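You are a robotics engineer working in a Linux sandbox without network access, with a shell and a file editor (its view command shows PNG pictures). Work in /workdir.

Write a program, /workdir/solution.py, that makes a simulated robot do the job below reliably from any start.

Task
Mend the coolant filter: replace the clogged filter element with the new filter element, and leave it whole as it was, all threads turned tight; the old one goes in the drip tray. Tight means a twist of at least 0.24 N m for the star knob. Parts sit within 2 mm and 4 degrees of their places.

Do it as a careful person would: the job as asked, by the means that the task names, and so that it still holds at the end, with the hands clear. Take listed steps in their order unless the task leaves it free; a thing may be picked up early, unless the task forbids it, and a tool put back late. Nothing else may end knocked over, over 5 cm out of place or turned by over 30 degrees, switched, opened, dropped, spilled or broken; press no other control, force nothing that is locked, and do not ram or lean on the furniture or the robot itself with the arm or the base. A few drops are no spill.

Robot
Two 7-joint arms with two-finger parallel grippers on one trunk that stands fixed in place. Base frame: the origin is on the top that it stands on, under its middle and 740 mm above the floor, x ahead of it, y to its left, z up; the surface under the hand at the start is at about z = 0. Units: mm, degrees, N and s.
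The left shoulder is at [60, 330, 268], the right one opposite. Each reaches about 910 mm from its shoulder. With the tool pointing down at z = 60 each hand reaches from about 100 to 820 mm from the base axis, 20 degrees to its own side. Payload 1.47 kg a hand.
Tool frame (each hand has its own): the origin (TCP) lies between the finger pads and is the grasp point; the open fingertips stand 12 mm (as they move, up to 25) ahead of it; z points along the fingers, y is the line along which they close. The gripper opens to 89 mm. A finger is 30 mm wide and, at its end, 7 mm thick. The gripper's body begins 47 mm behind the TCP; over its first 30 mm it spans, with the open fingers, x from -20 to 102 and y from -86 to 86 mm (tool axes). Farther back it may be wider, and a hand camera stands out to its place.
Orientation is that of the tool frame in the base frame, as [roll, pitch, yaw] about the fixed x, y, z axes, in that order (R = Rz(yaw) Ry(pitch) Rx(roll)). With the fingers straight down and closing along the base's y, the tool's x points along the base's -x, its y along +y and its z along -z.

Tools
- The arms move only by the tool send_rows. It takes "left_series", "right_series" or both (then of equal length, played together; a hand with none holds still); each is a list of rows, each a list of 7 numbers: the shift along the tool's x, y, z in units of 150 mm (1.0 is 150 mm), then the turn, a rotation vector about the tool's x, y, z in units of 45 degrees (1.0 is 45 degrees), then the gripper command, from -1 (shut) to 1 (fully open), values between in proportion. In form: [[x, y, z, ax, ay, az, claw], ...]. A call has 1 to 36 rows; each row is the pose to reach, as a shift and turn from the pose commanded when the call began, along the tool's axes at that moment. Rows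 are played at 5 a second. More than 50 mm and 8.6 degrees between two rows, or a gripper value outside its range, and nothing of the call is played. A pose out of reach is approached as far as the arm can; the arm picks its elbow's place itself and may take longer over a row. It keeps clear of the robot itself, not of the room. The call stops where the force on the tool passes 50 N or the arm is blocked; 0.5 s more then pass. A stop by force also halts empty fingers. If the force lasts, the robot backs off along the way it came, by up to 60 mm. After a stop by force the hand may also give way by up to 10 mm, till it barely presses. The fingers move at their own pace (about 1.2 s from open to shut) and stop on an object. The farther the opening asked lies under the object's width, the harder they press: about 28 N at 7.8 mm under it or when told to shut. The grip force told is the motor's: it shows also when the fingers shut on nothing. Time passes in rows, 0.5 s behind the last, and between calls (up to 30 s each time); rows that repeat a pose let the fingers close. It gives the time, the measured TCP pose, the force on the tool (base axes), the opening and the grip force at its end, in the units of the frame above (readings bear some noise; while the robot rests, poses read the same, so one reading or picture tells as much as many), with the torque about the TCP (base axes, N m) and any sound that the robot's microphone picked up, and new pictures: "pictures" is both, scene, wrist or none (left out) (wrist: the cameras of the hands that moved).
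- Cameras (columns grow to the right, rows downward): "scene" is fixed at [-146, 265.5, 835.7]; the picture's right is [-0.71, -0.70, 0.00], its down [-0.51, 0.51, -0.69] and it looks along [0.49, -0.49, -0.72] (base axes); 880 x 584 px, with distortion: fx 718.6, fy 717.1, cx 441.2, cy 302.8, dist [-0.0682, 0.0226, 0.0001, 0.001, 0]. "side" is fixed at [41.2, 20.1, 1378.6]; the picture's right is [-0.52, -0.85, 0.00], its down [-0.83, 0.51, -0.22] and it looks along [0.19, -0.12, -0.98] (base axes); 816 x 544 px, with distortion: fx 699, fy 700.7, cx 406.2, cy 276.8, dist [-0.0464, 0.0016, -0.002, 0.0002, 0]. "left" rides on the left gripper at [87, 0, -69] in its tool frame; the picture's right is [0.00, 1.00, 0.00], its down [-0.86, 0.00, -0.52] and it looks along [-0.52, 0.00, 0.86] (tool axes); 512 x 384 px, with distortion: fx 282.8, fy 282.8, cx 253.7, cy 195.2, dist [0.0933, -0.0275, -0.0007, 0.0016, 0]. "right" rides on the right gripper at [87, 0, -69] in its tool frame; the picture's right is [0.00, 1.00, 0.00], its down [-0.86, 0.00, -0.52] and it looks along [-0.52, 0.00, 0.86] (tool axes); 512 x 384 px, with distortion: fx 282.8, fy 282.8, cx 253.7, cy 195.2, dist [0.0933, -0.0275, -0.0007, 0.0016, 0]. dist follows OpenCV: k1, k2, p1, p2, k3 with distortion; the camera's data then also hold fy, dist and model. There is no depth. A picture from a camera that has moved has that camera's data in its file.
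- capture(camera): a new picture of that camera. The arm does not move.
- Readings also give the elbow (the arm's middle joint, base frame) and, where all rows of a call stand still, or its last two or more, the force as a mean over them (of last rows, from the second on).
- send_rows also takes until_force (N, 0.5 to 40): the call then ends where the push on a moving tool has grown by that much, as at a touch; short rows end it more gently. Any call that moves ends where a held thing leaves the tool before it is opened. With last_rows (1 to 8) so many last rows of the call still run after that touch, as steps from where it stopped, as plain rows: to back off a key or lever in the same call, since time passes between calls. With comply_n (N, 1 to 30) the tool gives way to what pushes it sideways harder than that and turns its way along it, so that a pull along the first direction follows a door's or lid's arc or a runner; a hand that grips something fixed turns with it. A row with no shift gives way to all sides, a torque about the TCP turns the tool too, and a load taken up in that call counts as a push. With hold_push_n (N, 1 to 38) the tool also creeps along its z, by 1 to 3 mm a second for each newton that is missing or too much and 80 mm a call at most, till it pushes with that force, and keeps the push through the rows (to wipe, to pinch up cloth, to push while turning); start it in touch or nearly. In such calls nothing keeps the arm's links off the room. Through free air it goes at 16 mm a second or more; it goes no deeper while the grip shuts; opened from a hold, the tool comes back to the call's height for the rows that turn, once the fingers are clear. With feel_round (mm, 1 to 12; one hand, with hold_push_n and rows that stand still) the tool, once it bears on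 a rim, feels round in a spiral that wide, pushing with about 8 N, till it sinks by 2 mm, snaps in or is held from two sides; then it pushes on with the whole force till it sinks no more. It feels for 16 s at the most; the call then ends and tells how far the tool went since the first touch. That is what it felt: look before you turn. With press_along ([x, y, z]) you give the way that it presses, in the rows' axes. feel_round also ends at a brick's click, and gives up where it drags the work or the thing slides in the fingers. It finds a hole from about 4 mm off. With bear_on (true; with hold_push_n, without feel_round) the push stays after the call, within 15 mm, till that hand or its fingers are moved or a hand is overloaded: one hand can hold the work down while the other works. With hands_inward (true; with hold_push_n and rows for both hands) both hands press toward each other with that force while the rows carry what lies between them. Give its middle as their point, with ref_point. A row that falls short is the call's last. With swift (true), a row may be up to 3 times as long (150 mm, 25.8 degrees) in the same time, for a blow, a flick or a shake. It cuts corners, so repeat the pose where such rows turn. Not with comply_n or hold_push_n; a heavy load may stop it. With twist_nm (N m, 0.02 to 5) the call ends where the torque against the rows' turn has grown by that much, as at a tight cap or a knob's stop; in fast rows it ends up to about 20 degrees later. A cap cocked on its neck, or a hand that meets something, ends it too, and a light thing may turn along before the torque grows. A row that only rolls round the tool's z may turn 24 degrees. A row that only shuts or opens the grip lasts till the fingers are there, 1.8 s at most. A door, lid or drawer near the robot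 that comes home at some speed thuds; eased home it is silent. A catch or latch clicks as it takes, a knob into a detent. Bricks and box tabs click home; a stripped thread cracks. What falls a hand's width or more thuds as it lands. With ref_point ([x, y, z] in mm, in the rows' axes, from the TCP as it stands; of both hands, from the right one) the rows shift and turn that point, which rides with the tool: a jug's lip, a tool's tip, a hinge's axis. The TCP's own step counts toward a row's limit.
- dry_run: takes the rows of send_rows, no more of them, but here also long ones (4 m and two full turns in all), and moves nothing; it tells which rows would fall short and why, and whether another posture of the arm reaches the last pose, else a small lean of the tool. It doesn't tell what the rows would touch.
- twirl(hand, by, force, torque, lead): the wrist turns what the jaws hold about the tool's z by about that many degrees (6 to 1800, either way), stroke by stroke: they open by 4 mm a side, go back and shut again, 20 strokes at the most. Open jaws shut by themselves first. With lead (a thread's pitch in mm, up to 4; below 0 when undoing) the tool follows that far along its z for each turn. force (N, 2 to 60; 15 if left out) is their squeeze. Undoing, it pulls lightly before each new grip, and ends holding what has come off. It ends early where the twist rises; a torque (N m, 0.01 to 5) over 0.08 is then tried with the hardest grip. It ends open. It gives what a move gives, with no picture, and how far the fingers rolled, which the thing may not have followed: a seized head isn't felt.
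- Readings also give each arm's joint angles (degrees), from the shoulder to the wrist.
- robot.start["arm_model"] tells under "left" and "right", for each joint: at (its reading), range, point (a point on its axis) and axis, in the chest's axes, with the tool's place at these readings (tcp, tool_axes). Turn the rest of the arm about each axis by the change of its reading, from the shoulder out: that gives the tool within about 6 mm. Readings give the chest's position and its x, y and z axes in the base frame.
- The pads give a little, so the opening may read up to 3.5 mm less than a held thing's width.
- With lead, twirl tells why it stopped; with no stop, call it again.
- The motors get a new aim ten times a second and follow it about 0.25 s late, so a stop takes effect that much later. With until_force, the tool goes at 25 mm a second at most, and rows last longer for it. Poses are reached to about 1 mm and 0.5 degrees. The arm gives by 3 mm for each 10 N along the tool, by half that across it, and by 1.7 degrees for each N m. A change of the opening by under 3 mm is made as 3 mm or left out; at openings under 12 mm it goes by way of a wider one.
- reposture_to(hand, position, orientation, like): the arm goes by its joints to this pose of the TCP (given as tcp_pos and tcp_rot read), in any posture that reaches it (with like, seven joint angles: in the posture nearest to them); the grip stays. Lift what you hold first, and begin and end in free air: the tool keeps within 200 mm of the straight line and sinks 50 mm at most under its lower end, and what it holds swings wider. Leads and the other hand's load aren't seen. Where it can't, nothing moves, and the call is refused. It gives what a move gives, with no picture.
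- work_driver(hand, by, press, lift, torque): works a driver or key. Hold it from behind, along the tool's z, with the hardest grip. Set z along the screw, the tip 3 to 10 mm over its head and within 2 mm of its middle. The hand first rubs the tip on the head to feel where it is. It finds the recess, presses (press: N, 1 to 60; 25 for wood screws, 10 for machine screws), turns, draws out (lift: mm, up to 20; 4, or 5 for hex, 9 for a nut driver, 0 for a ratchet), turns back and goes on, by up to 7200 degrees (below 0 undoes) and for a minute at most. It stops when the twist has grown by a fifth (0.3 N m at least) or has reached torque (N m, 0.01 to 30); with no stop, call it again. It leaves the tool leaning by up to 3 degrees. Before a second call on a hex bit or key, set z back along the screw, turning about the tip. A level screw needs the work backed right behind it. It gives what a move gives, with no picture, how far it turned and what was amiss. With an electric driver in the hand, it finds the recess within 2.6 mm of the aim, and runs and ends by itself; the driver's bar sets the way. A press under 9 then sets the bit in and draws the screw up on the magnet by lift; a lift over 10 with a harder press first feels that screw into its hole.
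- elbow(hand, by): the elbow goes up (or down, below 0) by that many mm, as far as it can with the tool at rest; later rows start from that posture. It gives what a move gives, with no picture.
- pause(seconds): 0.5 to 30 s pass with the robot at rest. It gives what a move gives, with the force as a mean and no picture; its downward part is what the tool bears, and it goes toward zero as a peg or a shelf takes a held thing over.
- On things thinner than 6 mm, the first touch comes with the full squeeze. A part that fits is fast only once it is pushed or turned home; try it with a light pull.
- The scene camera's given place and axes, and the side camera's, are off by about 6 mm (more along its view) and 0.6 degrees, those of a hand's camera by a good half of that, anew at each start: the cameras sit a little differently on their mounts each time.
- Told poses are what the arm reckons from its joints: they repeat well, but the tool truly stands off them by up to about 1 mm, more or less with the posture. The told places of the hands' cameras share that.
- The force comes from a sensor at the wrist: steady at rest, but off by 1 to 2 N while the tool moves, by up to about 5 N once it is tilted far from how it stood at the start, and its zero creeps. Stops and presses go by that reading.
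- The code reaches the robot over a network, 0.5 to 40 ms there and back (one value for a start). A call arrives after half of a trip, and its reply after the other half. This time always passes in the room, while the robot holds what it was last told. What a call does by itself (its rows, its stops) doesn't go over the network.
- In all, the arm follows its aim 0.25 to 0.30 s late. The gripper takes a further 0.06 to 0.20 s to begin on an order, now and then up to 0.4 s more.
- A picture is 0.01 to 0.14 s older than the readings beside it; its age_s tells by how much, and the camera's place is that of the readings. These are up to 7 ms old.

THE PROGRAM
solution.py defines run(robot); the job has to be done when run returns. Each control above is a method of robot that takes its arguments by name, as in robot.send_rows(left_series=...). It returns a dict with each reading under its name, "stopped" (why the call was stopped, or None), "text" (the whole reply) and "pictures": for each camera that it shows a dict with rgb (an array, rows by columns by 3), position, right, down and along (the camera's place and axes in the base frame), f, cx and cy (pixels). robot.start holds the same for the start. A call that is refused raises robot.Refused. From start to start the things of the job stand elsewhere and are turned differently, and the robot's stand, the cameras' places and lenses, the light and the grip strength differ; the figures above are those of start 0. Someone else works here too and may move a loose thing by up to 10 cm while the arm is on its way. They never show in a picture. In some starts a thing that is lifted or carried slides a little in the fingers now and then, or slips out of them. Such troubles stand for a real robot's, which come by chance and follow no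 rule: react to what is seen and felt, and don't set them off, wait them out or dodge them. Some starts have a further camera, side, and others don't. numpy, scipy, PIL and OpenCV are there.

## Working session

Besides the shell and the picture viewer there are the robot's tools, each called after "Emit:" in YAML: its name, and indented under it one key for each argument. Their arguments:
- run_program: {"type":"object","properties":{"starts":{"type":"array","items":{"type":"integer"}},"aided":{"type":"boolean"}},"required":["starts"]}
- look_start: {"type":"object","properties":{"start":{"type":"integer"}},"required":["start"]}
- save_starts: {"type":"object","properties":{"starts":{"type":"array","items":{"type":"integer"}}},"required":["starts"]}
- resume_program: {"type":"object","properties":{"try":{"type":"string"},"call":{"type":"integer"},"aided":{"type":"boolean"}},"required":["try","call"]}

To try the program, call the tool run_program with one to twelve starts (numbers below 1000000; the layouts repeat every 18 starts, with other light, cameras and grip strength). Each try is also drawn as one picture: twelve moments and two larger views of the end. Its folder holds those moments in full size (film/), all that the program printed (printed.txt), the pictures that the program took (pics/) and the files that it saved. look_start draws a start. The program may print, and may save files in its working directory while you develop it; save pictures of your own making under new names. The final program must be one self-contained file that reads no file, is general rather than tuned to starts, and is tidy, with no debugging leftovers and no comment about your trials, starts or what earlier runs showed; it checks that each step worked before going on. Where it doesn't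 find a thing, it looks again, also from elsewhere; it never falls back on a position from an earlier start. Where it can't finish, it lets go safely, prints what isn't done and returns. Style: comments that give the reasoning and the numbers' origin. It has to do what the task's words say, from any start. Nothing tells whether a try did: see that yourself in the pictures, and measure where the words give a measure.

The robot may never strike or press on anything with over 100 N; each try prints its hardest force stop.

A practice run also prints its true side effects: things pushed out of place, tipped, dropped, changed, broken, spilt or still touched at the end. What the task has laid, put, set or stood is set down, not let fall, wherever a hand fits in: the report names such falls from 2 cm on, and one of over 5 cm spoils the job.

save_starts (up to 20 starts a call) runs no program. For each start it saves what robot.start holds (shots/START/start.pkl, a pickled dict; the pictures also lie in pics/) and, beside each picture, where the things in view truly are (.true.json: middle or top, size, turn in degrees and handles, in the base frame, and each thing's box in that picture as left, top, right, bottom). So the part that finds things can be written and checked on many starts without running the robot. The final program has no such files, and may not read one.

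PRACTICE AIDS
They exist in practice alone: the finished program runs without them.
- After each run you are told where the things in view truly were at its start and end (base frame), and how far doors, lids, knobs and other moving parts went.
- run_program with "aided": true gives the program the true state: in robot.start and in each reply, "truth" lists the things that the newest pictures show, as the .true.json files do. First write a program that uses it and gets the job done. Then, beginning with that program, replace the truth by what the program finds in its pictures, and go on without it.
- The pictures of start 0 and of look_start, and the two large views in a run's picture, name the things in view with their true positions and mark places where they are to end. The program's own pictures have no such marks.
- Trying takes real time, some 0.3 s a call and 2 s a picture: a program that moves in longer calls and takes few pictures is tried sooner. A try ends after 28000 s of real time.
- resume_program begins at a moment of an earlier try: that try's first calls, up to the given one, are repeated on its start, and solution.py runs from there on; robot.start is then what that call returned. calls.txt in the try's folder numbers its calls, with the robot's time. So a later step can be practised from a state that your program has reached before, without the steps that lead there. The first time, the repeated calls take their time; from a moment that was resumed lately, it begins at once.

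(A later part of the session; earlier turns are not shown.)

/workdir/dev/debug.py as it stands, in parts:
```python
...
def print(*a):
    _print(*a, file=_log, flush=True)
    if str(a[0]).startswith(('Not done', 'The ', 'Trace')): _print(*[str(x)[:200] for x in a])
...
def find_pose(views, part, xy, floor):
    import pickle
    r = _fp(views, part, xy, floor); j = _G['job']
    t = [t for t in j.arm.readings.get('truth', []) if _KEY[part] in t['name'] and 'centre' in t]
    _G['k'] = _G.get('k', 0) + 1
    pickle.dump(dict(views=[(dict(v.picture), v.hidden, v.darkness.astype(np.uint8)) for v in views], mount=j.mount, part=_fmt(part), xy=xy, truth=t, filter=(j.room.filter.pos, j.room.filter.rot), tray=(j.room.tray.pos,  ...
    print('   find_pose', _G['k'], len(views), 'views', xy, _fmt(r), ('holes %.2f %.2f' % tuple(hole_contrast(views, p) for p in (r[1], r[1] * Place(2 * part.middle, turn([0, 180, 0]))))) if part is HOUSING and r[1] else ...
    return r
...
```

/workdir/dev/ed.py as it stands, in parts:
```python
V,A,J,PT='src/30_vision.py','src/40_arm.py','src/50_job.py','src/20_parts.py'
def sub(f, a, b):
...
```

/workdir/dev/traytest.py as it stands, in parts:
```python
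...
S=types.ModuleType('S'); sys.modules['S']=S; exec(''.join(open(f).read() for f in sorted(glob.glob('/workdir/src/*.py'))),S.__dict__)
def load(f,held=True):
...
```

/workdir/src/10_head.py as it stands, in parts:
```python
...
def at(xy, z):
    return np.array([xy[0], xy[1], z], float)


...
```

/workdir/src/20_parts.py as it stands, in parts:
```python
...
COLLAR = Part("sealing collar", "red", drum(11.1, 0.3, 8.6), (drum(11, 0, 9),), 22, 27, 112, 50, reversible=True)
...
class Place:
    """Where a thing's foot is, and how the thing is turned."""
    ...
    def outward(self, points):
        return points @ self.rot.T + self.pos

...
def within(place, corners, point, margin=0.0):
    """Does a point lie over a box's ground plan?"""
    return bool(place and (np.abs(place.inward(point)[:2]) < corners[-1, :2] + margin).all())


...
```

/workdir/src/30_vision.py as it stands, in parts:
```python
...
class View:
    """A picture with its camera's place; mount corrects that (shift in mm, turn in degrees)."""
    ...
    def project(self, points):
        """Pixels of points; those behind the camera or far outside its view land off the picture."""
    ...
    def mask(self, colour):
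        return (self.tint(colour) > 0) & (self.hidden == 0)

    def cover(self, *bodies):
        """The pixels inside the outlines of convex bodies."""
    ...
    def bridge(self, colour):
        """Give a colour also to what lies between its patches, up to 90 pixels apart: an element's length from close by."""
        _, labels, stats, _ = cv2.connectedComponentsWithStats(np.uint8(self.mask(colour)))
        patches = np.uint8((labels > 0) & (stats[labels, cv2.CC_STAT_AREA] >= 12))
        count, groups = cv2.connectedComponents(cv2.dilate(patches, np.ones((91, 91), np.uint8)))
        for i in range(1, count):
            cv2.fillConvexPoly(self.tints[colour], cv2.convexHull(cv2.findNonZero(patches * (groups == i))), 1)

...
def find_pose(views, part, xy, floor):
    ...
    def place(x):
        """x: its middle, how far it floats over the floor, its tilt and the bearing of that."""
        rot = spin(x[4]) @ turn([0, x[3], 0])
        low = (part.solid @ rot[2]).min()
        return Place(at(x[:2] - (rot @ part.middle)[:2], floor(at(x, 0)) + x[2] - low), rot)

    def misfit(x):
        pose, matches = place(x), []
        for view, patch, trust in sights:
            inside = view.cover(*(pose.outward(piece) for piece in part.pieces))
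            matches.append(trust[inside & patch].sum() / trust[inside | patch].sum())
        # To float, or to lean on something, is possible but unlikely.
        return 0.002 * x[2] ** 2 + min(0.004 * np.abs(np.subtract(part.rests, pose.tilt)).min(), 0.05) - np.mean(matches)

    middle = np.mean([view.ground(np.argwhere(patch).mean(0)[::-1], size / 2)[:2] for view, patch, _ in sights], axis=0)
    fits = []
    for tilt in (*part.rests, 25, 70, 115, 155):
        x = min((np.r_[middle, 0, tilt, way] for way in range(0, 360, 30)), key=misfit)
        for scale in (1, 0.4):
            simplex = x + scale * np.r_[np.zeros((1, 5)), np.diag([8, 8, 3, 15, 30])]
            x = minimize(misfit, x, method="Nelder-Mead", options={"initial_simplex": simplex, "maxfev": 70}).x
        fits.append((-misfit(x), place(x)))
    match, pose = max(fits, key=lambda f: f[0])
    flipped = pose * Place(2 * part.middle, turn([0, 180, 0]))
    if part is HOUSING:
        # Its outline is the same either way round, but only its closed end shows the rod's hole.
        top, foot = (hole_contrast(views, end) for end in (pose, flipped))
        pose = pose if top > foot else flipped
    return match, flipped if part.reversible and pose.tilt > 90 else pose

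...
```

View /workdir/v/rim.png

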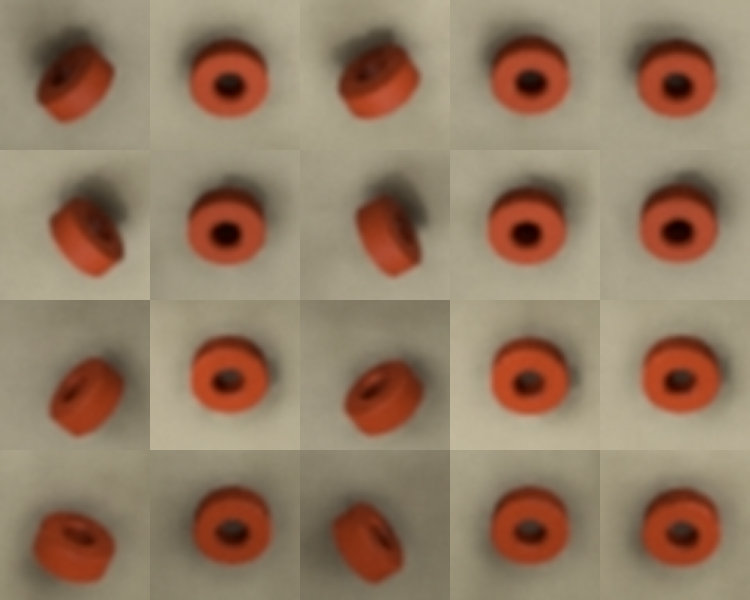

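```bash
cd /workdir; ls dev; ls runs/*/pose*.pkl | wc -l; cat > dev/posecheck.py <<'E'
import sys,pickle,glob,numpy as np,cv2
sys.path.insert(0,'/workdir/dev')
from traytest import S
def views_of(d):
    vs=[]
    for p,h,dk in d['views']:
        v=S.View(p,d['mount']); v.hidden=h; v.darkness=dk.astype(np.float32); v.trust=np.where(dk<85,.25,1).astype(np.float32)
        if d['part']=='NEW': v.bridge('green')
        vs.append(v)
    return vs
def floor_of(d):
    f,t=S.Place(*d['filter']),S.Place(*d['tray'])
    return lambda p: 6 if S.within(f,S.BASE_PLATE,p) else 4*S.within(t,S.TRAY,p)
if __name__=='__main__':
    d=pickle.load(open('runs/061_start123/pose8.pkl','rb')); vs=views_of(d); r=[]
    m,p=S.find_pose(vs,S.COLLAR,d['xy'],floor_of(d)); print(m,p.pos,p.tilt,d['mount'])
    for v in vs:
        u,w=v.project(S.at(d['xy'],8))[0].astype(int); im=v.picture['rgb'][...,::-1].copy()
        flat=v.cover(S.COLLAR.solid+S.at(p.outward(S.COLLAR.middle),0))
        k=np.dstack([flat*255,v.cover(p.outward(S.COLLAR.solid))*160,v.mask('red')*255]).astype(np.uint8)
        r.append(np.vstack([cv2.resize(x[w-24:w+24,u-24:u+24],(192,192),interpolation=0) for x in (im,k)]))
    cv2.imwrite('v/rim2.png',np.hstack(r))
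E
python3 dev/posecheck.py
```

```text
aim.py
brief.sh
cam.py
common.py
debug.py
ed.py
fake.py
fall.sh
inject.py
lib0.py
mkprobe.sh
noside.py
ov.py
slips.py
t_balls.py
t_cal.py
t_cal2.py
t_coarse.py
t_col.py
t_crop.py
t_crop2.py
t_dark.py
t_f2.py
t_f3.py
t_plan.py
t_pose.py
t_right.py
t_shape.py
t_shape2.py
t_shape3.py
t_sp2.py
t_spot.py
t_survey.py
t_w.py
traytest.py
traytest2.py
traytest3.py
v_pose.py
vis.py
x1.py
x2.py
x3.py
x4.py
x5.py
x6.py
x7.py
321
0.7649702781145389 [ 257.16311174 -150.32314211    8.63857241] 89.97993427692047 [-0.4272644   1.20553428 -3.82900073  0.14839841  0.53428874 -0.05373664]
```

View /workdir/v/rim2.png

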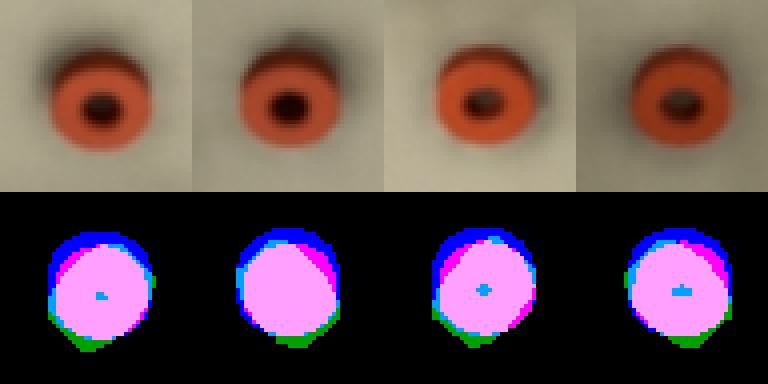

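```bash
cd /workdir; grep -E "^calibrate|^ROD" runs/061_start123/log.txt; cat dev/t_pose.py | head -40; python3 - <<'E'
import sys,re; sys.path.insert(0,'dev')
from posecheck import *
src=open('src/30_vision.py').read().replace("        fits.append((-misfit(x), place(x)))","        fits.append((-misfit(x), place(x))); print(tilt,round(-misfit(x),3),x.round(1))")
exec(src,S.__dict__)
d=pickle.load(open('runs/061_start123/pose8.pkl','rb')); vs=views_of(d)
S.find_pose(vs,S.COLLAR,d['xy'],floor_of(d))
E
```

```text
calibrate = None P(179.7 -9.6 0.0 y0 t0.0)[-0.39, 0.61, -4.19, 0.15, 0.53, -0.05]P(179.7 -9.5 121.0 y1 t0.0)
ROD cal [179.7  -9.6] felt [179.4 -10.2] seen [179.8  -9.6] bias(tool) [ 0.7  0.  -0. ] res 0.10 32
import sys; sys.path.insert(0,'dev')
from common import *
P=dict(KNOB=KNOB,COLLAR=COLLAR,HOUSING=HOUSING,PLATE=PLATE,OLD=OLD,NEW=NEW)
def loadp(f):
    d=pickle.load(open(f,'rb')); views=[]
    for item in d['views']:
        v=View(item[0],d['mount']); v.hidden=item[1]
        if len(item)>2: v.darkness=item[2].astype(np.float32)
        views.append(v)
        if d['part'] in ('KNOB','OLD'): v.trust[cv2.dilate(np.uint8(v.cover(Place(*d['filter']).outward(BASE_PLATE))),np.ones((5,5),np.uint8))>0]=0.25
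        if d['part']=='NEW': v.bridge('green')
    fl=Place(*d['filter']); tr=Place(*d['tray'])
    return d,views,(lambda p: 6 if within(fl,BASE_PLATE,p) else 4*within(tr,TRAY,p))
if __name__=='__main__':
  for f in sorted(sum((glob.glob(a) for a in sys.argv[1:]),[])):
    try: d,views,floor=loadp(f)
    except Exception as e: print(f,'old',e); continue
    part=P[d['part']]; t=time.time(); m,p=find_pose(views,part,d['xy'],floor)
    tr=d['truth'][0] if d['truth'] else {}
    print(f[5:],d['part'],len(views),'m %.2f'%m,p and ('tilt %.0f az %.0f mid %s'%(p.tilt,bearing(p.rot[:,2]),p.outward(part.middle).round(1))),'TRUE',tr.get('centre'),tr.get('tilt'),'%.1fs'%(time.time()-t))
0 0.754 [ 254.2 -147.    -0.     0.     0.4]
90 0.763 [ 254.4 -146.8   -2.9   90.2  132.7]
180 0.754 [ 254.2 -147.    -0.   180.     0.4]
25 0.739 [ 254.3 -147.    -1.5   30.2  173.6]
70 0.765 [ 254.1 -147.1   -2.4   90.   -46.4]
115 0.724 [ 254.1 -146.8   -1.   151.9  152.2]
155 0.737 [ 254.3 -146.9   -0.8  151.2   -2.4]
```

```bash
cd /workdir && ls && cat build.sh && wc -l src/* && ls runs | tail -12
```

```text
build.sh
dev
montage.py
old
pics
runs
shots
show.py
solution.py
src
start0
v
#!/bin/bash
# build.sh [final|extra files]
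cd /workdir
if [ "$1" = final ]; then cat src/*.py > solution.py; else cat src/*.py dev/debug.py "$@" > solution.py; fi
python3 -c "import ast;ast.parse(open('solution.py').read())" && wc -l solution.py
   71 src/10_head.py
  117 src/20_parts.py
  322 src/30_vision.py
  337 src/40_arm.py
  748 src/50_job.py
 1595 total
060_start128
060_start2244
060_start2453
060_start2605
061_start123
061_start124
061_start126
061_start127
061_start129
061_start130
061_start131
061_start132
```

```bash
cd /workdir && cat src/10_head.py src/20_parts.py src/30_vision.py
```

```text
"""Replace the element of the coolant filter.

The filter is a stack on one tie rod: element, pressure plate, housing, sealing
collar, star knob.  The right hand takes it apart from the top, parks each part
on a free patch of the bench, stands the clogged element in the drip tray, and
builds the stack up again round the new one.  Units: mm, degrees, N.
"""
from contextlib import suppress
from dataclasses import dataclass
from itertools import chain, product

import cv2
import numpy as np
from scipy.optimize import least_squares, minimize
from scipy.spatial import ConvexHull
from scipy.spatial.distance import cdist
from scipy.spatial.transform import Rotation


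class Trouble(Exception):
    """A step did not work."""


class NoRoom(Trouble):
    """The arm can't get to a place without touching something."""


class Lost(Trouble):
    """The part has slipped, or isn't where it should be, and has to be sought."""


def unit(angle):
    return np.array([np.cos(np.radians(angle)), np.sin(np.radians(angle))])


def bearing(v):
    return float(np.degrees(np.arctan2(v[1], v[0])))


def wrap(angle, period=360):
    return (angle + period / 2) % period - period / 2


def turn(vector):
    """Rotation matrix of a rotation vector in degrees."""
    return cv2.Rodrigues(np.radians(np.asarray(vector, float)))[0]


def spin(angle):
    return turn([0, 0, angle])


def at(xy, z):
    return np.array([xy[0], xy[1], z], float)


def ring(radius, z, lobes=0.0):
    """72 points on a level circle; with lobes, on the knob's six-pointed star."""
    a = np.radians(np.arange(0, 360, 5))
    r = radius - lobes * (1 - np.cos(6 * a)) / 2
    return np.c_[r * np.cos(a), r * np.sin(a), np.full(len(a), z)]


def drum(radius, bottom, top, lobes=0.0):
    return np.r_[ring(radius, bottom, lobes), ring(radius, top, lobes)]


def box(half_x, half_y, bottom, top):
    return np.array([[x, y, z] for x in (-half_x, half_x) for y in (-half_y, half_y) for z in (bottom, top)], float)


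# ------------------------------------------------------------------ the things

@dataclass(frozen=True, eq=False)
class Part:
    name: str
    colour: str
    mark: np.ndarray     # the piece of that colour by which it is measured while upright
    pieces: tuple        # convex bodies that make it up, the widest first; its foot is at the origin
    width: float         # across the place where it is gripped
    grip: float          # the TCP's height over its foot when it is gripped
    seat: float          # the height of its foot in the whole filter
    rights: float        # let go at this tilt, its weight still pulls it upright
    rests: tuple = (0, 90, 180)     # the tilts at which it can lie on a flat top
    reversible: bool = False

    @property
    def solid(self):
        return np.concatenate(self.pieces)

    @property
    def radius(self):
        return self.solid[:, 0].max()

    @property
    def height(self):
        return self.solid[:, 2].max()

    @property
    def middle(self):
        return np.array([0, 0, self.height / 2])


# Sizes are those of the filter's parts.  The fingertips stand 21 to 25 mm ahead
# of the TCP, so each grip height leaves them a few mm over what lies under the
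# gripped piece.  The tilts are some 12 degrees short of tipping over.
KNOB = Part("star knob", "black", drum(19.7, 10.5, 21.8, 3.4), (drum(18.5, 10.5, 21.8), drum(9, 0, 10.5)), 35, 31, 121, 20,
            (0, 50, 90, 180))
COLLAR = Part("sealing collar", "red", drum(11.1, 0.3, 8.6), (drum(11, 0, 9),), 22, 27, 112, 50, reversible=True)
HOUSING = Part("filter housing", "blue", drum(28.8, 0, 81.3), (drum(29, 0, 82),), 58, 78, 30, 20)
PLATE = Part("pressure plate", "yellow", np.r_[drum(19.1, 0, 3), ring(9, 13.7)], (drum(19, 0, 3), drum(9, 3, 14)), 18, 31, 92, 64,
             (0, 90, 132, 180))
OLD = Part("clogged element", "dark", drum(21, 0, 55.7), (drum(21, 0, 56),), 42, 60, 36, 20, reversible=True)
NEW = Part("new element", "green", drum(21, 52.5, 55.7), (drum(21, 0, 56),), 42, 60, 36, 20, reversible=True)

ROD_TOP = 128
PITCH = 1.25
BASE_PLATE = box(46.5, 68.3, 0, 6)
# What stays fixed, as upright blocks (half lengths, rounding, height): base
# plate, pipe fittings, spigot, core tube, tie rod.
FIXTURE = (((46, 68), 0, 6), ((0, 52), 12, 30), ((0, 0), 34, 36), ((0, 0), 13, 82), ((0, 0), 4, ROD_TOP))
TRAY = box(55, 70, 0, 30)
TRAY_FLOOR = 4
# The robot's trunk as balls (centre, radius): a foot, a bracket, and a pole that leans back.
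TRUNK = np.array([(0, 0, 30, 55), (45, 0, 95, 38)] + [(-16 * k, 0, 100 + 60 * k, 42) for k in range(11)], float)

# The leaflet is a board of 420 x 300 mm that leans back at 60 degrees on a
# stand 190 mm deep.  Its coloured drawings serve as landmarks: colour, mm to
# the left of the board's middle, mm up the board.
LEAFLET = np.array([[x, y, z] for x, z in ((-97, 0), (62, 266), (98, 266), (98, 0)) for y in range(-210, 211, 30)], float)
DRAWINGS = (("blue", -151, 215), ("blue", -186, 258), ("blue", -51, 76), ("blue", -152, 78),
            ("red", 150, 74), ("red", 116, 124), ("yellow", -50, 202), ("yellow", -85, 257),
            ("green", 51, 226), ("green", 16, 264))


@dataclass
class Place:
    """Where a thing's foot is, and how the thing is turned."""
    pos: np.ndarray
    rot: np.ndarray

    @property
    def xy(self):
        return self.pos[:2]

    @property
    def yaw(self):
        return bearing(self.rot[:, 0])

    @property
    def tilt(self):
        return float(np.degrees(np.arccos(np.clip(self.rot[2, 2], -1, 1))))

    @property
    def upright(self):
        return self.tilt < 0.01

    def outward(self, points):
        return points @ self.rot.T + self.pos

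    def inward(self, points):
        return (points - self.pos) @ self.rot

    def inverse(self):
        return Place(-self.pos @ self.rot, self.rot.T)

    def raised(self, height):
        return Place(self.pos + [0, 0, height], self.rot)

    def __mul__(self, other):
        return Place(self.outward(other.pos), self.rot @ other.rot)


def standing(xy, z=0.0, yaw=0.0):
    return Place(at(xy, z), spin(yaw))


def within(place, corners, point, margin=0.0):
    """Does a point lie over a box's ground plan?"""
    return bool(place and (np.abs(place.inward(point)[:2]) < corners[-1, :2] + margin).all())


def leaflet_gap(leaflet, points):
    """Distance of points from the wedge that the leaflet and its stand fill."""
    x, y, z = np.moveaxis(leaflet.inward(points), -1, 0)
    return np.max([np.abs(y) - 210, z * 0.5 - (x + 92) * 0.866, z - 266, x - 98], axis=0)


# ---------------------------------------------------------------------- seeing

FAR = 3000  # a pixel coordinate well off any picture


class View:
    """A picture with its camera's place; mount corrects that (shift in mm, turn in degrees)."""

    def __init__(self, picture, mount=np.zeros(6)):
        self.picture = picture
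        self.hidden = np.zeros(picture["rgb"].shape[:2], np.uint8)
        self.lens = np.array([[picture["f"], 0, picture["cx"]],
                              [0, picture.get("fy", picture["f"]), picture["cy"]], [0, 0, 1]])
        self.dist = np.array(picture.get("dist", np.zeros(5)), float)
        self.remount(mount)
        # The brighter half of any picture is bench, wall or arm, all nearly
        # grey: scaling it to one value takes out brightness and colour cast.
        rgb = picture["rgb"].astype(np.float32)
        light = rgb.sum(2)
        self.rgb = rgb * (np.float32([180, 177, 162]) / np.median(rgb[light >= np.median(light)], axis=0))
        self.darkness = np.full(self.hidden.shape, 85, np.float32)
        self.trust = np.ones(self.hidden.shape, np.float32)
        self.tints = {}

    def remount(self, mount):
        axes = np.array([self.picture[k] for k in ("right", "down", "along")], float).T
        self.camera = Place(np.array(self.picture["position"], float) + axes @ mount[:3], axes @ turn(mount[3:]))

    def project(self, points):
        """Pixels of points; those behind the camera or far outside its view land off the picture."""
        x, y, z = self.camera.inward(np.atleast_2d(points)).T
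        x, y = x / np.maximum(z, 1), y / np.maximum(z, 1)
        k1, k2, p1, p2, k3 = self.dist
        r2 = x * x + y * y
        near = np.minimum(r2, 1.6)
        scale = 1 + near * (k1 + near * (k2 + near * k3))
        u = x * scale + 2 * p1 * x * y + p2 * (near + 2 * x * x)
        v = y * scale + 2 * p2 * x * y + p1 * (near + 2 * y * y)
        pixels = np.c_[u, v] * np.diag(self.lens)[:2] + self.lens[:2, 2]
        return np.where((z > 1)[:, None], np.clip(pixels, -FAR, FAR), -FAR)

    def ground(self, pixel, z):
        """The point at height z that a pixel shows."""
        flat = cv2.undistortPoints(np.float64([[pixel]]), self.lens, self.dist).ravel()
        ray = self.camera.rot @ [flat[0], flat[1], 1]
        return self.camera.pos + ray * (z - self.camera.pos[2]) / min(ray[2], -1e-3)

    def tint(self, colour):
        """For each pixel: by how much it passes the limit for this colour.

        Hue is judged by contrasts between channels, which shade leaves alone.
        Each limit lies midway between the part and whatever comes nearest to
        it: the blue-grey base plate, the old element's dull cap, the bench.
        Shadows are as dark as the black knob, but they take on the bench's yellow.
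        """
        if colour not in self.tints:
            r, g, b = cv2.split(cv2.GaussianBlur(self.rgb, (0, 0), 0.7))

            def over(first, second):
                return (first - second) / (first + second + 14)

            value = np.maximum(np.maximum(r, g), b)
            dark, warm = np.minimum(over(self.darkness, value), 0.15 - over(b, r)), over(g, b)
            black = dark - np.clip(4 * (warm - 0.02), 0, 0.33)
            self.tints = {"blue": over(b, r) - 0.2, "green": over(g, np.maximum(r, b)) - 0.13,
                          "red": over(r, g) - 0.26, "yellow": np.minimum(warm - 0.26, 0.28 - over(r, g)),
                          "dark": np.minimum(dark, 0.36 - warm), "black": np.minimum(black, 0.3 - warm),
                          "slate": over(85, value) + over(b, r) + 0.08}
        return self.tints[colour]

    def mask(self, colour):
        return (self.tint(colour) > 0) & (self.hidden == 0)

    def cover(self, *bodies):
        """The pixels inside the outlines of convex bodies."""
        image = np.zeros_like(self.hidden)
        for points in bodies:
            pixels = self.project(points)
            pixels = pixels[np.abs(pixels).max(1) < FAR]
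            if len(pixels) > 2:
                cv2.fillConvexPoly(image, cv2.convexHull(np.int32(pixels * 16)), 1, shift=4)
        return image > 0

    def hide(self, points):
        self.hidden[self.cover(points)] = 1

    def discount(self, points):
        """In front of this body, which is dark itself, only what is a third darker still counts as dark, and counts less."""
        region = cv2.dilate(np.uint8(self.cover(points)), np.ones((5, 5), np.uint8)) > 0
        values = self.rgb[region & (self.hidden == 0)].max(1)
        if len(values) > 50:
            self.darkness[region], self.trust[region] = min(85, 0.67 * np.percentile(values, 60)), 0.25
            self.tints = {}

    def bridge(self, colour):
        """Give a colour also to what lies between its patches, up to 90 pixels apart: an element's length from close by."""
        _, labels, stats, _ = cv2.connectedComponentsWithStats(np.uint8(self.mask(colour)))
        patches = np.uint8((labels > 0) & (stats[labels, cv2.CC_STAT_AREA] >= 12))
        count, groups = cv2.connectedComponents(cv2.dilate(patches, np.ones((91, 91), np.uint8)))
        for i in range(1, count):
            cv2.fillConvexPoly(self.tints[colour], cv2.convexHull(cv2.findNonZero(patches * (groups == i))), 1)

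    def shown(self, pixels):
        """Which pixels lie in the picture and are not hidden."""
        return sample(1 - self.hidden.astype(np.float32), pixels) > 0.99

    def match(self, points, colour):
        """How well a body's outline and the patch of its colour there overlap (0 to 1), and how much of it shows."""
        whole = cv2.contourArea(cv2.convexHull(np.float32(self.project(points))))
        inside = self.cover(points) & (self.hidden == 0)
        if whole < 20 or inside.sum() < 20:
            return 0.0, 0.0
        reach = 2 * int(1 + 0.2 * np.sqrt(whole)) + 1
        around = cv2.dilate(np.uint8(inside), np.ones((reach, reach), np.uint8)) > 0
        patch = self.mask(colour) & around
        return (patch & inside).sum() / (patch | inside).sum(), inside.sum() / whole


def sample(image, pixels):
    grid = np.float32(pixels).reshape(-1, 2)
    rows = np.zeros((-(-len(grid) // 1000) * 1000, 2), np.float32)   # remap takes 32767 a row at most
    rows[:len(grid)] = grid
    values = cv2.remap(image, rows.reshape(-1, 1000, 2), None, cv2.INTER_LINEAR)
    return values.reshape(len(rows), *image.shape[2:])[:len(grid)].reshape(*np.shape(pixels)[:-1], *image.shape[2:])


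def find_leaflet(views):
    """Let the drawings vote for the leaflet's place on a 5 mm grid; None where too few agree."""
    x, y = np.meshgrid(np.arange(-100, 1000, 5.0), np.arange(-700, 800, 5.0), indexing="ij")
    plans = []
    for colour, _, up in DRAWINGS:
        points = np.c_[x.ravel(), y.ravel(), np.full(x.size, 3 + 0.866 * up)]
        seen = [sample(np.float32(v.mask(colour)), v.project(points)).reshape(x.shape) for v in views]
        # Blurring by 8 mm allows for the cameras' errors; the cap keeps one big patch from outvoting the rest.
        plans.append(sum(np.minimum(cv2.GaussianBlur(s, (0, 0), 1.6), 0.25) for s in seen))
    best = (0, 0, None)
    for yaw in range(-90, 91, 2):
        votes = []
        for plan, (_, left, up) in zip(plans, DRAWINGS):
            dx, dy = spin(yaw)[:2, :2] @ [0.5 * up - 91, left] / 5
            votes.append(cv2.warpAffine(plan, np.float32([[1, 0, -dy], [0, 1, -dx]]), plan.shape[::-1]))
        total = np.sqrt(votes).sum(0)
        i = np.unravel_index(total.argmax(), total.shape)
        if total[i] > best[0]:
            best = (total[i], sum(v[i] > 0.08 for v in votes), standing((x[i], y[i]), 0, yaw))
    return best[2] if best[1] >= 7 else None


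def sightings(views, shape, colour, z, allowed):
    """Patches of a colour that have the outline of an upright body at height z, as (match, xy), best first."""
    found = []
    middle = (shape[:, 2].min() + shape[:, 2].max()) / 2
    for view in views:
        count, _, stats, centres = cv2.connectedComponentsWithStats(np.uint8(view.mask(colour)))
        for i in range(1, count):
            xy = view.ground(centres[i], z + middle)[:2]
            if stats[i, cv2.CC_STAT_AREA] >= 25 and np.abs(xy).max() < 1100 and allowed(view, at(xy, z + middle)):
                match, shown = view.match(shape + at(xy, z), colour)
                found.append((match * min(1, shown), xy))
    return sorted(found, key=lambda f: -f[0])


def find_tray(views, allowed):
    """Fit the tray's box to the largest yellow patches; gives (match, place)."""
    best = (0, None)
    for _, xy in sightings(views, ring(62, 15), "yellow", 0, allowed)[:2]:
        def match(x):
            fits = [v.match(standing(x[:2], 0, x[2]).outward(TRAY), "yellow") for v in views]
            return max(m * min(1, s / 0.7) for m, s in fits)

        # Partly hidden, it also fits fairly well crosswise and off its middle, so each turn is refined by itself.
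        for yaw in range(0, 180, 45):
            guess = np.r_[xy, yaw]
            for step, axis in product((16, 16, 8, 8, 4, 2), np.eye(3)):
                guess = max((guess, guess + step * axis, guess - step * axis), key=match)
            best = max(best, (match(guess), standing(guess[:2], 0, guess[2])), key=lambda b: b[0])
    return best


def height_on_rod(views, part, xy):
    """The height of a part's foot, if it is on the rod that stands at xy."""
    def match(z):
        return np.mean([view.match(part.mark + at(xy, z), part.colour)[0] for view in views])

    z = max(range(int(part.seat) - 6, ROD_TOP + 6, 2), key=match)
    return z if match(z) > 0.55 else None


def find_pose(views, part, xy, floor):
    """How a part lies near xy, from its silhouettes seen from several sides; gives (match, place).

    floor(point) is the height of what it would rest on.
    """
    size, sights = np.hypot(part.radius, part.height / 2), []
    for view in views:
        patch = view.cover(drum(size + 15, 0, 2 * size + 6) + at(xy, 0)) & view.mask(part.colour)
        if patch.sum() > 30:
            sights.append((view, patch, view.trust * (view.hidden == 0)))
    if len(sights) < 2:
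        return 0.0, None

    def place(x):
        """x: its middle, how far it floats over the floor, its tilt and the bearing of that."""
        rot = spin(x[4]) @ turn([0, x[3], 0])
        low = (part.solid @ rot[2]).min()
        return Place(at(x[:2] - (rot @ part.middle)[:2], floor(at(x, 0)) + x[2] - low), rot)

    def misfit(x):
        pose, matches = place(x), []
        for view, patch, trust in sights:
            inside = view.cover(*(pose.outward(piece) for piece in part.pieces))
            matches.append(trust[inside & patch].sum() / trust[inside | patch].sum())
        # To float, or to lean on something, is possible but unlikely.
        return 0.002 * x[2] ** 2 + min(0.004 * np.abs(np.subtract(part.rests, pose.tilt)).min(), 0.05) - np.mean(matches)

    middle = np.mean([view.ground(np.argwhere(patch).mean(0)[::-1], size / 2)[:2] for view, patch, _ in sights], axis=0)
    fits = []
    for tilt in (*part.rests, 25, 70, 115, 155):
        x = min((np.r_[middle, 0, tilt, way] for way in range(0, 360, 30)), key=misfit)
        for scale in (1, 0.4):
            simplex = x + scale * np.r_[np.zeros((1, 5)), np.diag([8, 8, 3, 15, 30])]
            x = minimize(misfit, x, method="Nelder-Mead", options={"initial_simplex": simplex, "maxfev": 70}).x
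        fits.append((-misfit(x), place(x)))
    match, pose = max(fits, key=lambda f: f[0])
    flipped = pose * Place(2 * part.middle, turn([0, 180, 0]))
    if part is HOUSING:
        # Its outline is the same either way round, but only its closed end shows the rod's hole.
        top, foot = (hole_contrast(views, end) for end in (pose, flipped))
        pose = pose if top > foot else flipped
    return match, flipped if part.reversible and pose.tilt > 90 else pose


def hole_contrast(views, place):
    """How much the middle of the housing's top differs from the ring round it; a middling value if it faces no camera."""
    contrasts = []
    for view in views:
        sight = place.inward(view.camera.pos) - 2 * HOUSING.middle
        hole, around = (view.project(place.outward(ring(radius, HOUSING.height))) for radius in (2, 12))
        if sight[2] > 0.35 * np.linalg.norm(sight) and view.shown(around).all():
            inner, outer = sample(view.rgb, hole).mean(0), np.median(sample(view.rgb, around), axis=0)
            contrasts.append(np.abs(inner - outer).sum() / outer.sum())
    return np.mean(contrasts) if contrasts else 0.15


def outline(view, shape, place):
    """Points of a body that lie on its outline in a view, with the outline's outward normals."""
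    if shape is KNOB.mark:
        # The star is not convex: flanks that face the camera show their lower edge, the others their upper one.
        lower, upper = np.split(shape, 2)
        outward = np.cross(np.roll(lower, -1, 0) - np.roll(lower, 1, 0), [0, 0, 0.1])
        facing = ((place.inward(view.camera.pos) - lower) * outward).sum(1) > 0
        points = np.where(facing[:, None], lower, upper)
        here, ahead, out = (view.project(place.outward(points + d)) for d in (0, np.cross([0, 0, 1], outward), outward))
        normals = (ahead - here)[:, ::-1] * [1, -1]
        normals *= np.sign((normals * (out - here)).sum(1, keepdims=True))
        return points, normals / (np.linalg.norm(normals, axis=1, keepdims=True) + 1e-9)
    pixels = view.project(place.outward(shape))
    hull = ConvexHull(pixels, qhull_options="QJ").vertices
    points, normals = [], []
    for i, j in zip(hull, np.roll(hull, -1)):
        along = pixels[j] - pixels[i]
        length = np.hypot(*along)
        # A long stretch is a true edge only on a box or up a cylinder's side; elsewhere it bridges a hollow.
        true_edge = len(shape) == 8 or np.hypot(*(shape[j] - shape[i])[:2]) < 2.6
        if length > 0.05 and true_edge:
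            n = int(min(length, 600) / 4) + 1
            points += [shape[i] + (shape[j] - shape[i]) * (k + 0.5) / n for k in range(n)]
            normals += [np.array([along[1], -along[0]]) / length] * n
    return np.reshape(points, (-1, 3)), np.reshape(normals, (-1, 2))


def edges(view, shape, place, colour, reach):
    """Seek a body's outline within reach pixels: the points found, their normals and pixels, and how many were sought."""
    points, normals = outline(view, shape, place)
    if len(points) == 0:
        return points, normals, normals, 0
    steps = np.arange(-reach - 4, reach + 4.1, 0.5)
    lines = view.project(place.outward(points))[:, None] + steps[:, None] * normals[:, None]
    tint, rgb = np.clip(sample(view.tint(colour), lines), -0.4, 0.3), sample(view.rgb, lines)
    shown = view.shown(lines)
    keep, pixels = [], []
    for i in range(len(points)):
        # The steepest fall of the tint, from a value near the limit or over it.
        drop = (tint[i, 5:-11] - tint[i, 11:-5]) * (tint[i, 4:-12] > -0.15)
        k = 8 + int(np.argmax(drop * (1 - 0.3 * np.abs(steps[8:-8]) / reach)))
        if drop[k - 8] < 0.09 or not shown[i, k - 6:k + 7].all():
            continue
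        # The edge lies where the colour is halfway from that inside to that outside.
        inner, outer = rgb[i, k - 6:k - 3].mean(0), rgb[i, k + 4:k + 7].mean(0)
        mix = (rgb[i, k - 4:k + 5] - outer) @ (inner - outer) / max(((inner - outer) ** 2).sum(), 1)
        keep.append(i)
        pixels.append(lines[i, k] + normals[i] * 0.5 * (np.clip(mix, -0.1, 1.1).sum() - 4.5))
    return points[keep], normals[keep], np.reshape(pixels, (-1, 2)), shown[:, len(steps) // 2].sum()


def fit(scene, start, spread, reaches=(8, 4, 2), first=None):
    """Fit parameters to outlines.

    scene(x) lists (view, shape, place, colour) for the parameters x; spread
    says how far each is expected to lie from start.  Gives x and the share of
    the visible outline that ends within a pixel of an edge.
    """
    start = np.array(start, float)
    x = start if first is None else first
    for reach in reaches:
        found = [edges(*item, reach) for item in scene(x)]
        if sum(len(f[0]) for f in found) < 10:
            return x, 0.0

        def misses(y):
            return np.concatenate([((view.project(place.outward(points)) - pixels) * normals).sum(1)
                                   for (view, _, place, _), (points, normals, pixels, _) in zip(scene(y), found)])

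        def costs(y):
            # Cauchy's loss, so that edges of other things count for little.
            miss = misses(y) / (0.2 * reach)
            return np.r_[np.sign(miss) * np.sqrt(np.log1p(miss ** 2)), 2 * (y - start) / spread]

        x = least_squares(costs, x, max_nfev=12).x
    return x, (np.abs(misses(x)) < 1).sum() / max(sum(f[3] for f in found), 20)
```

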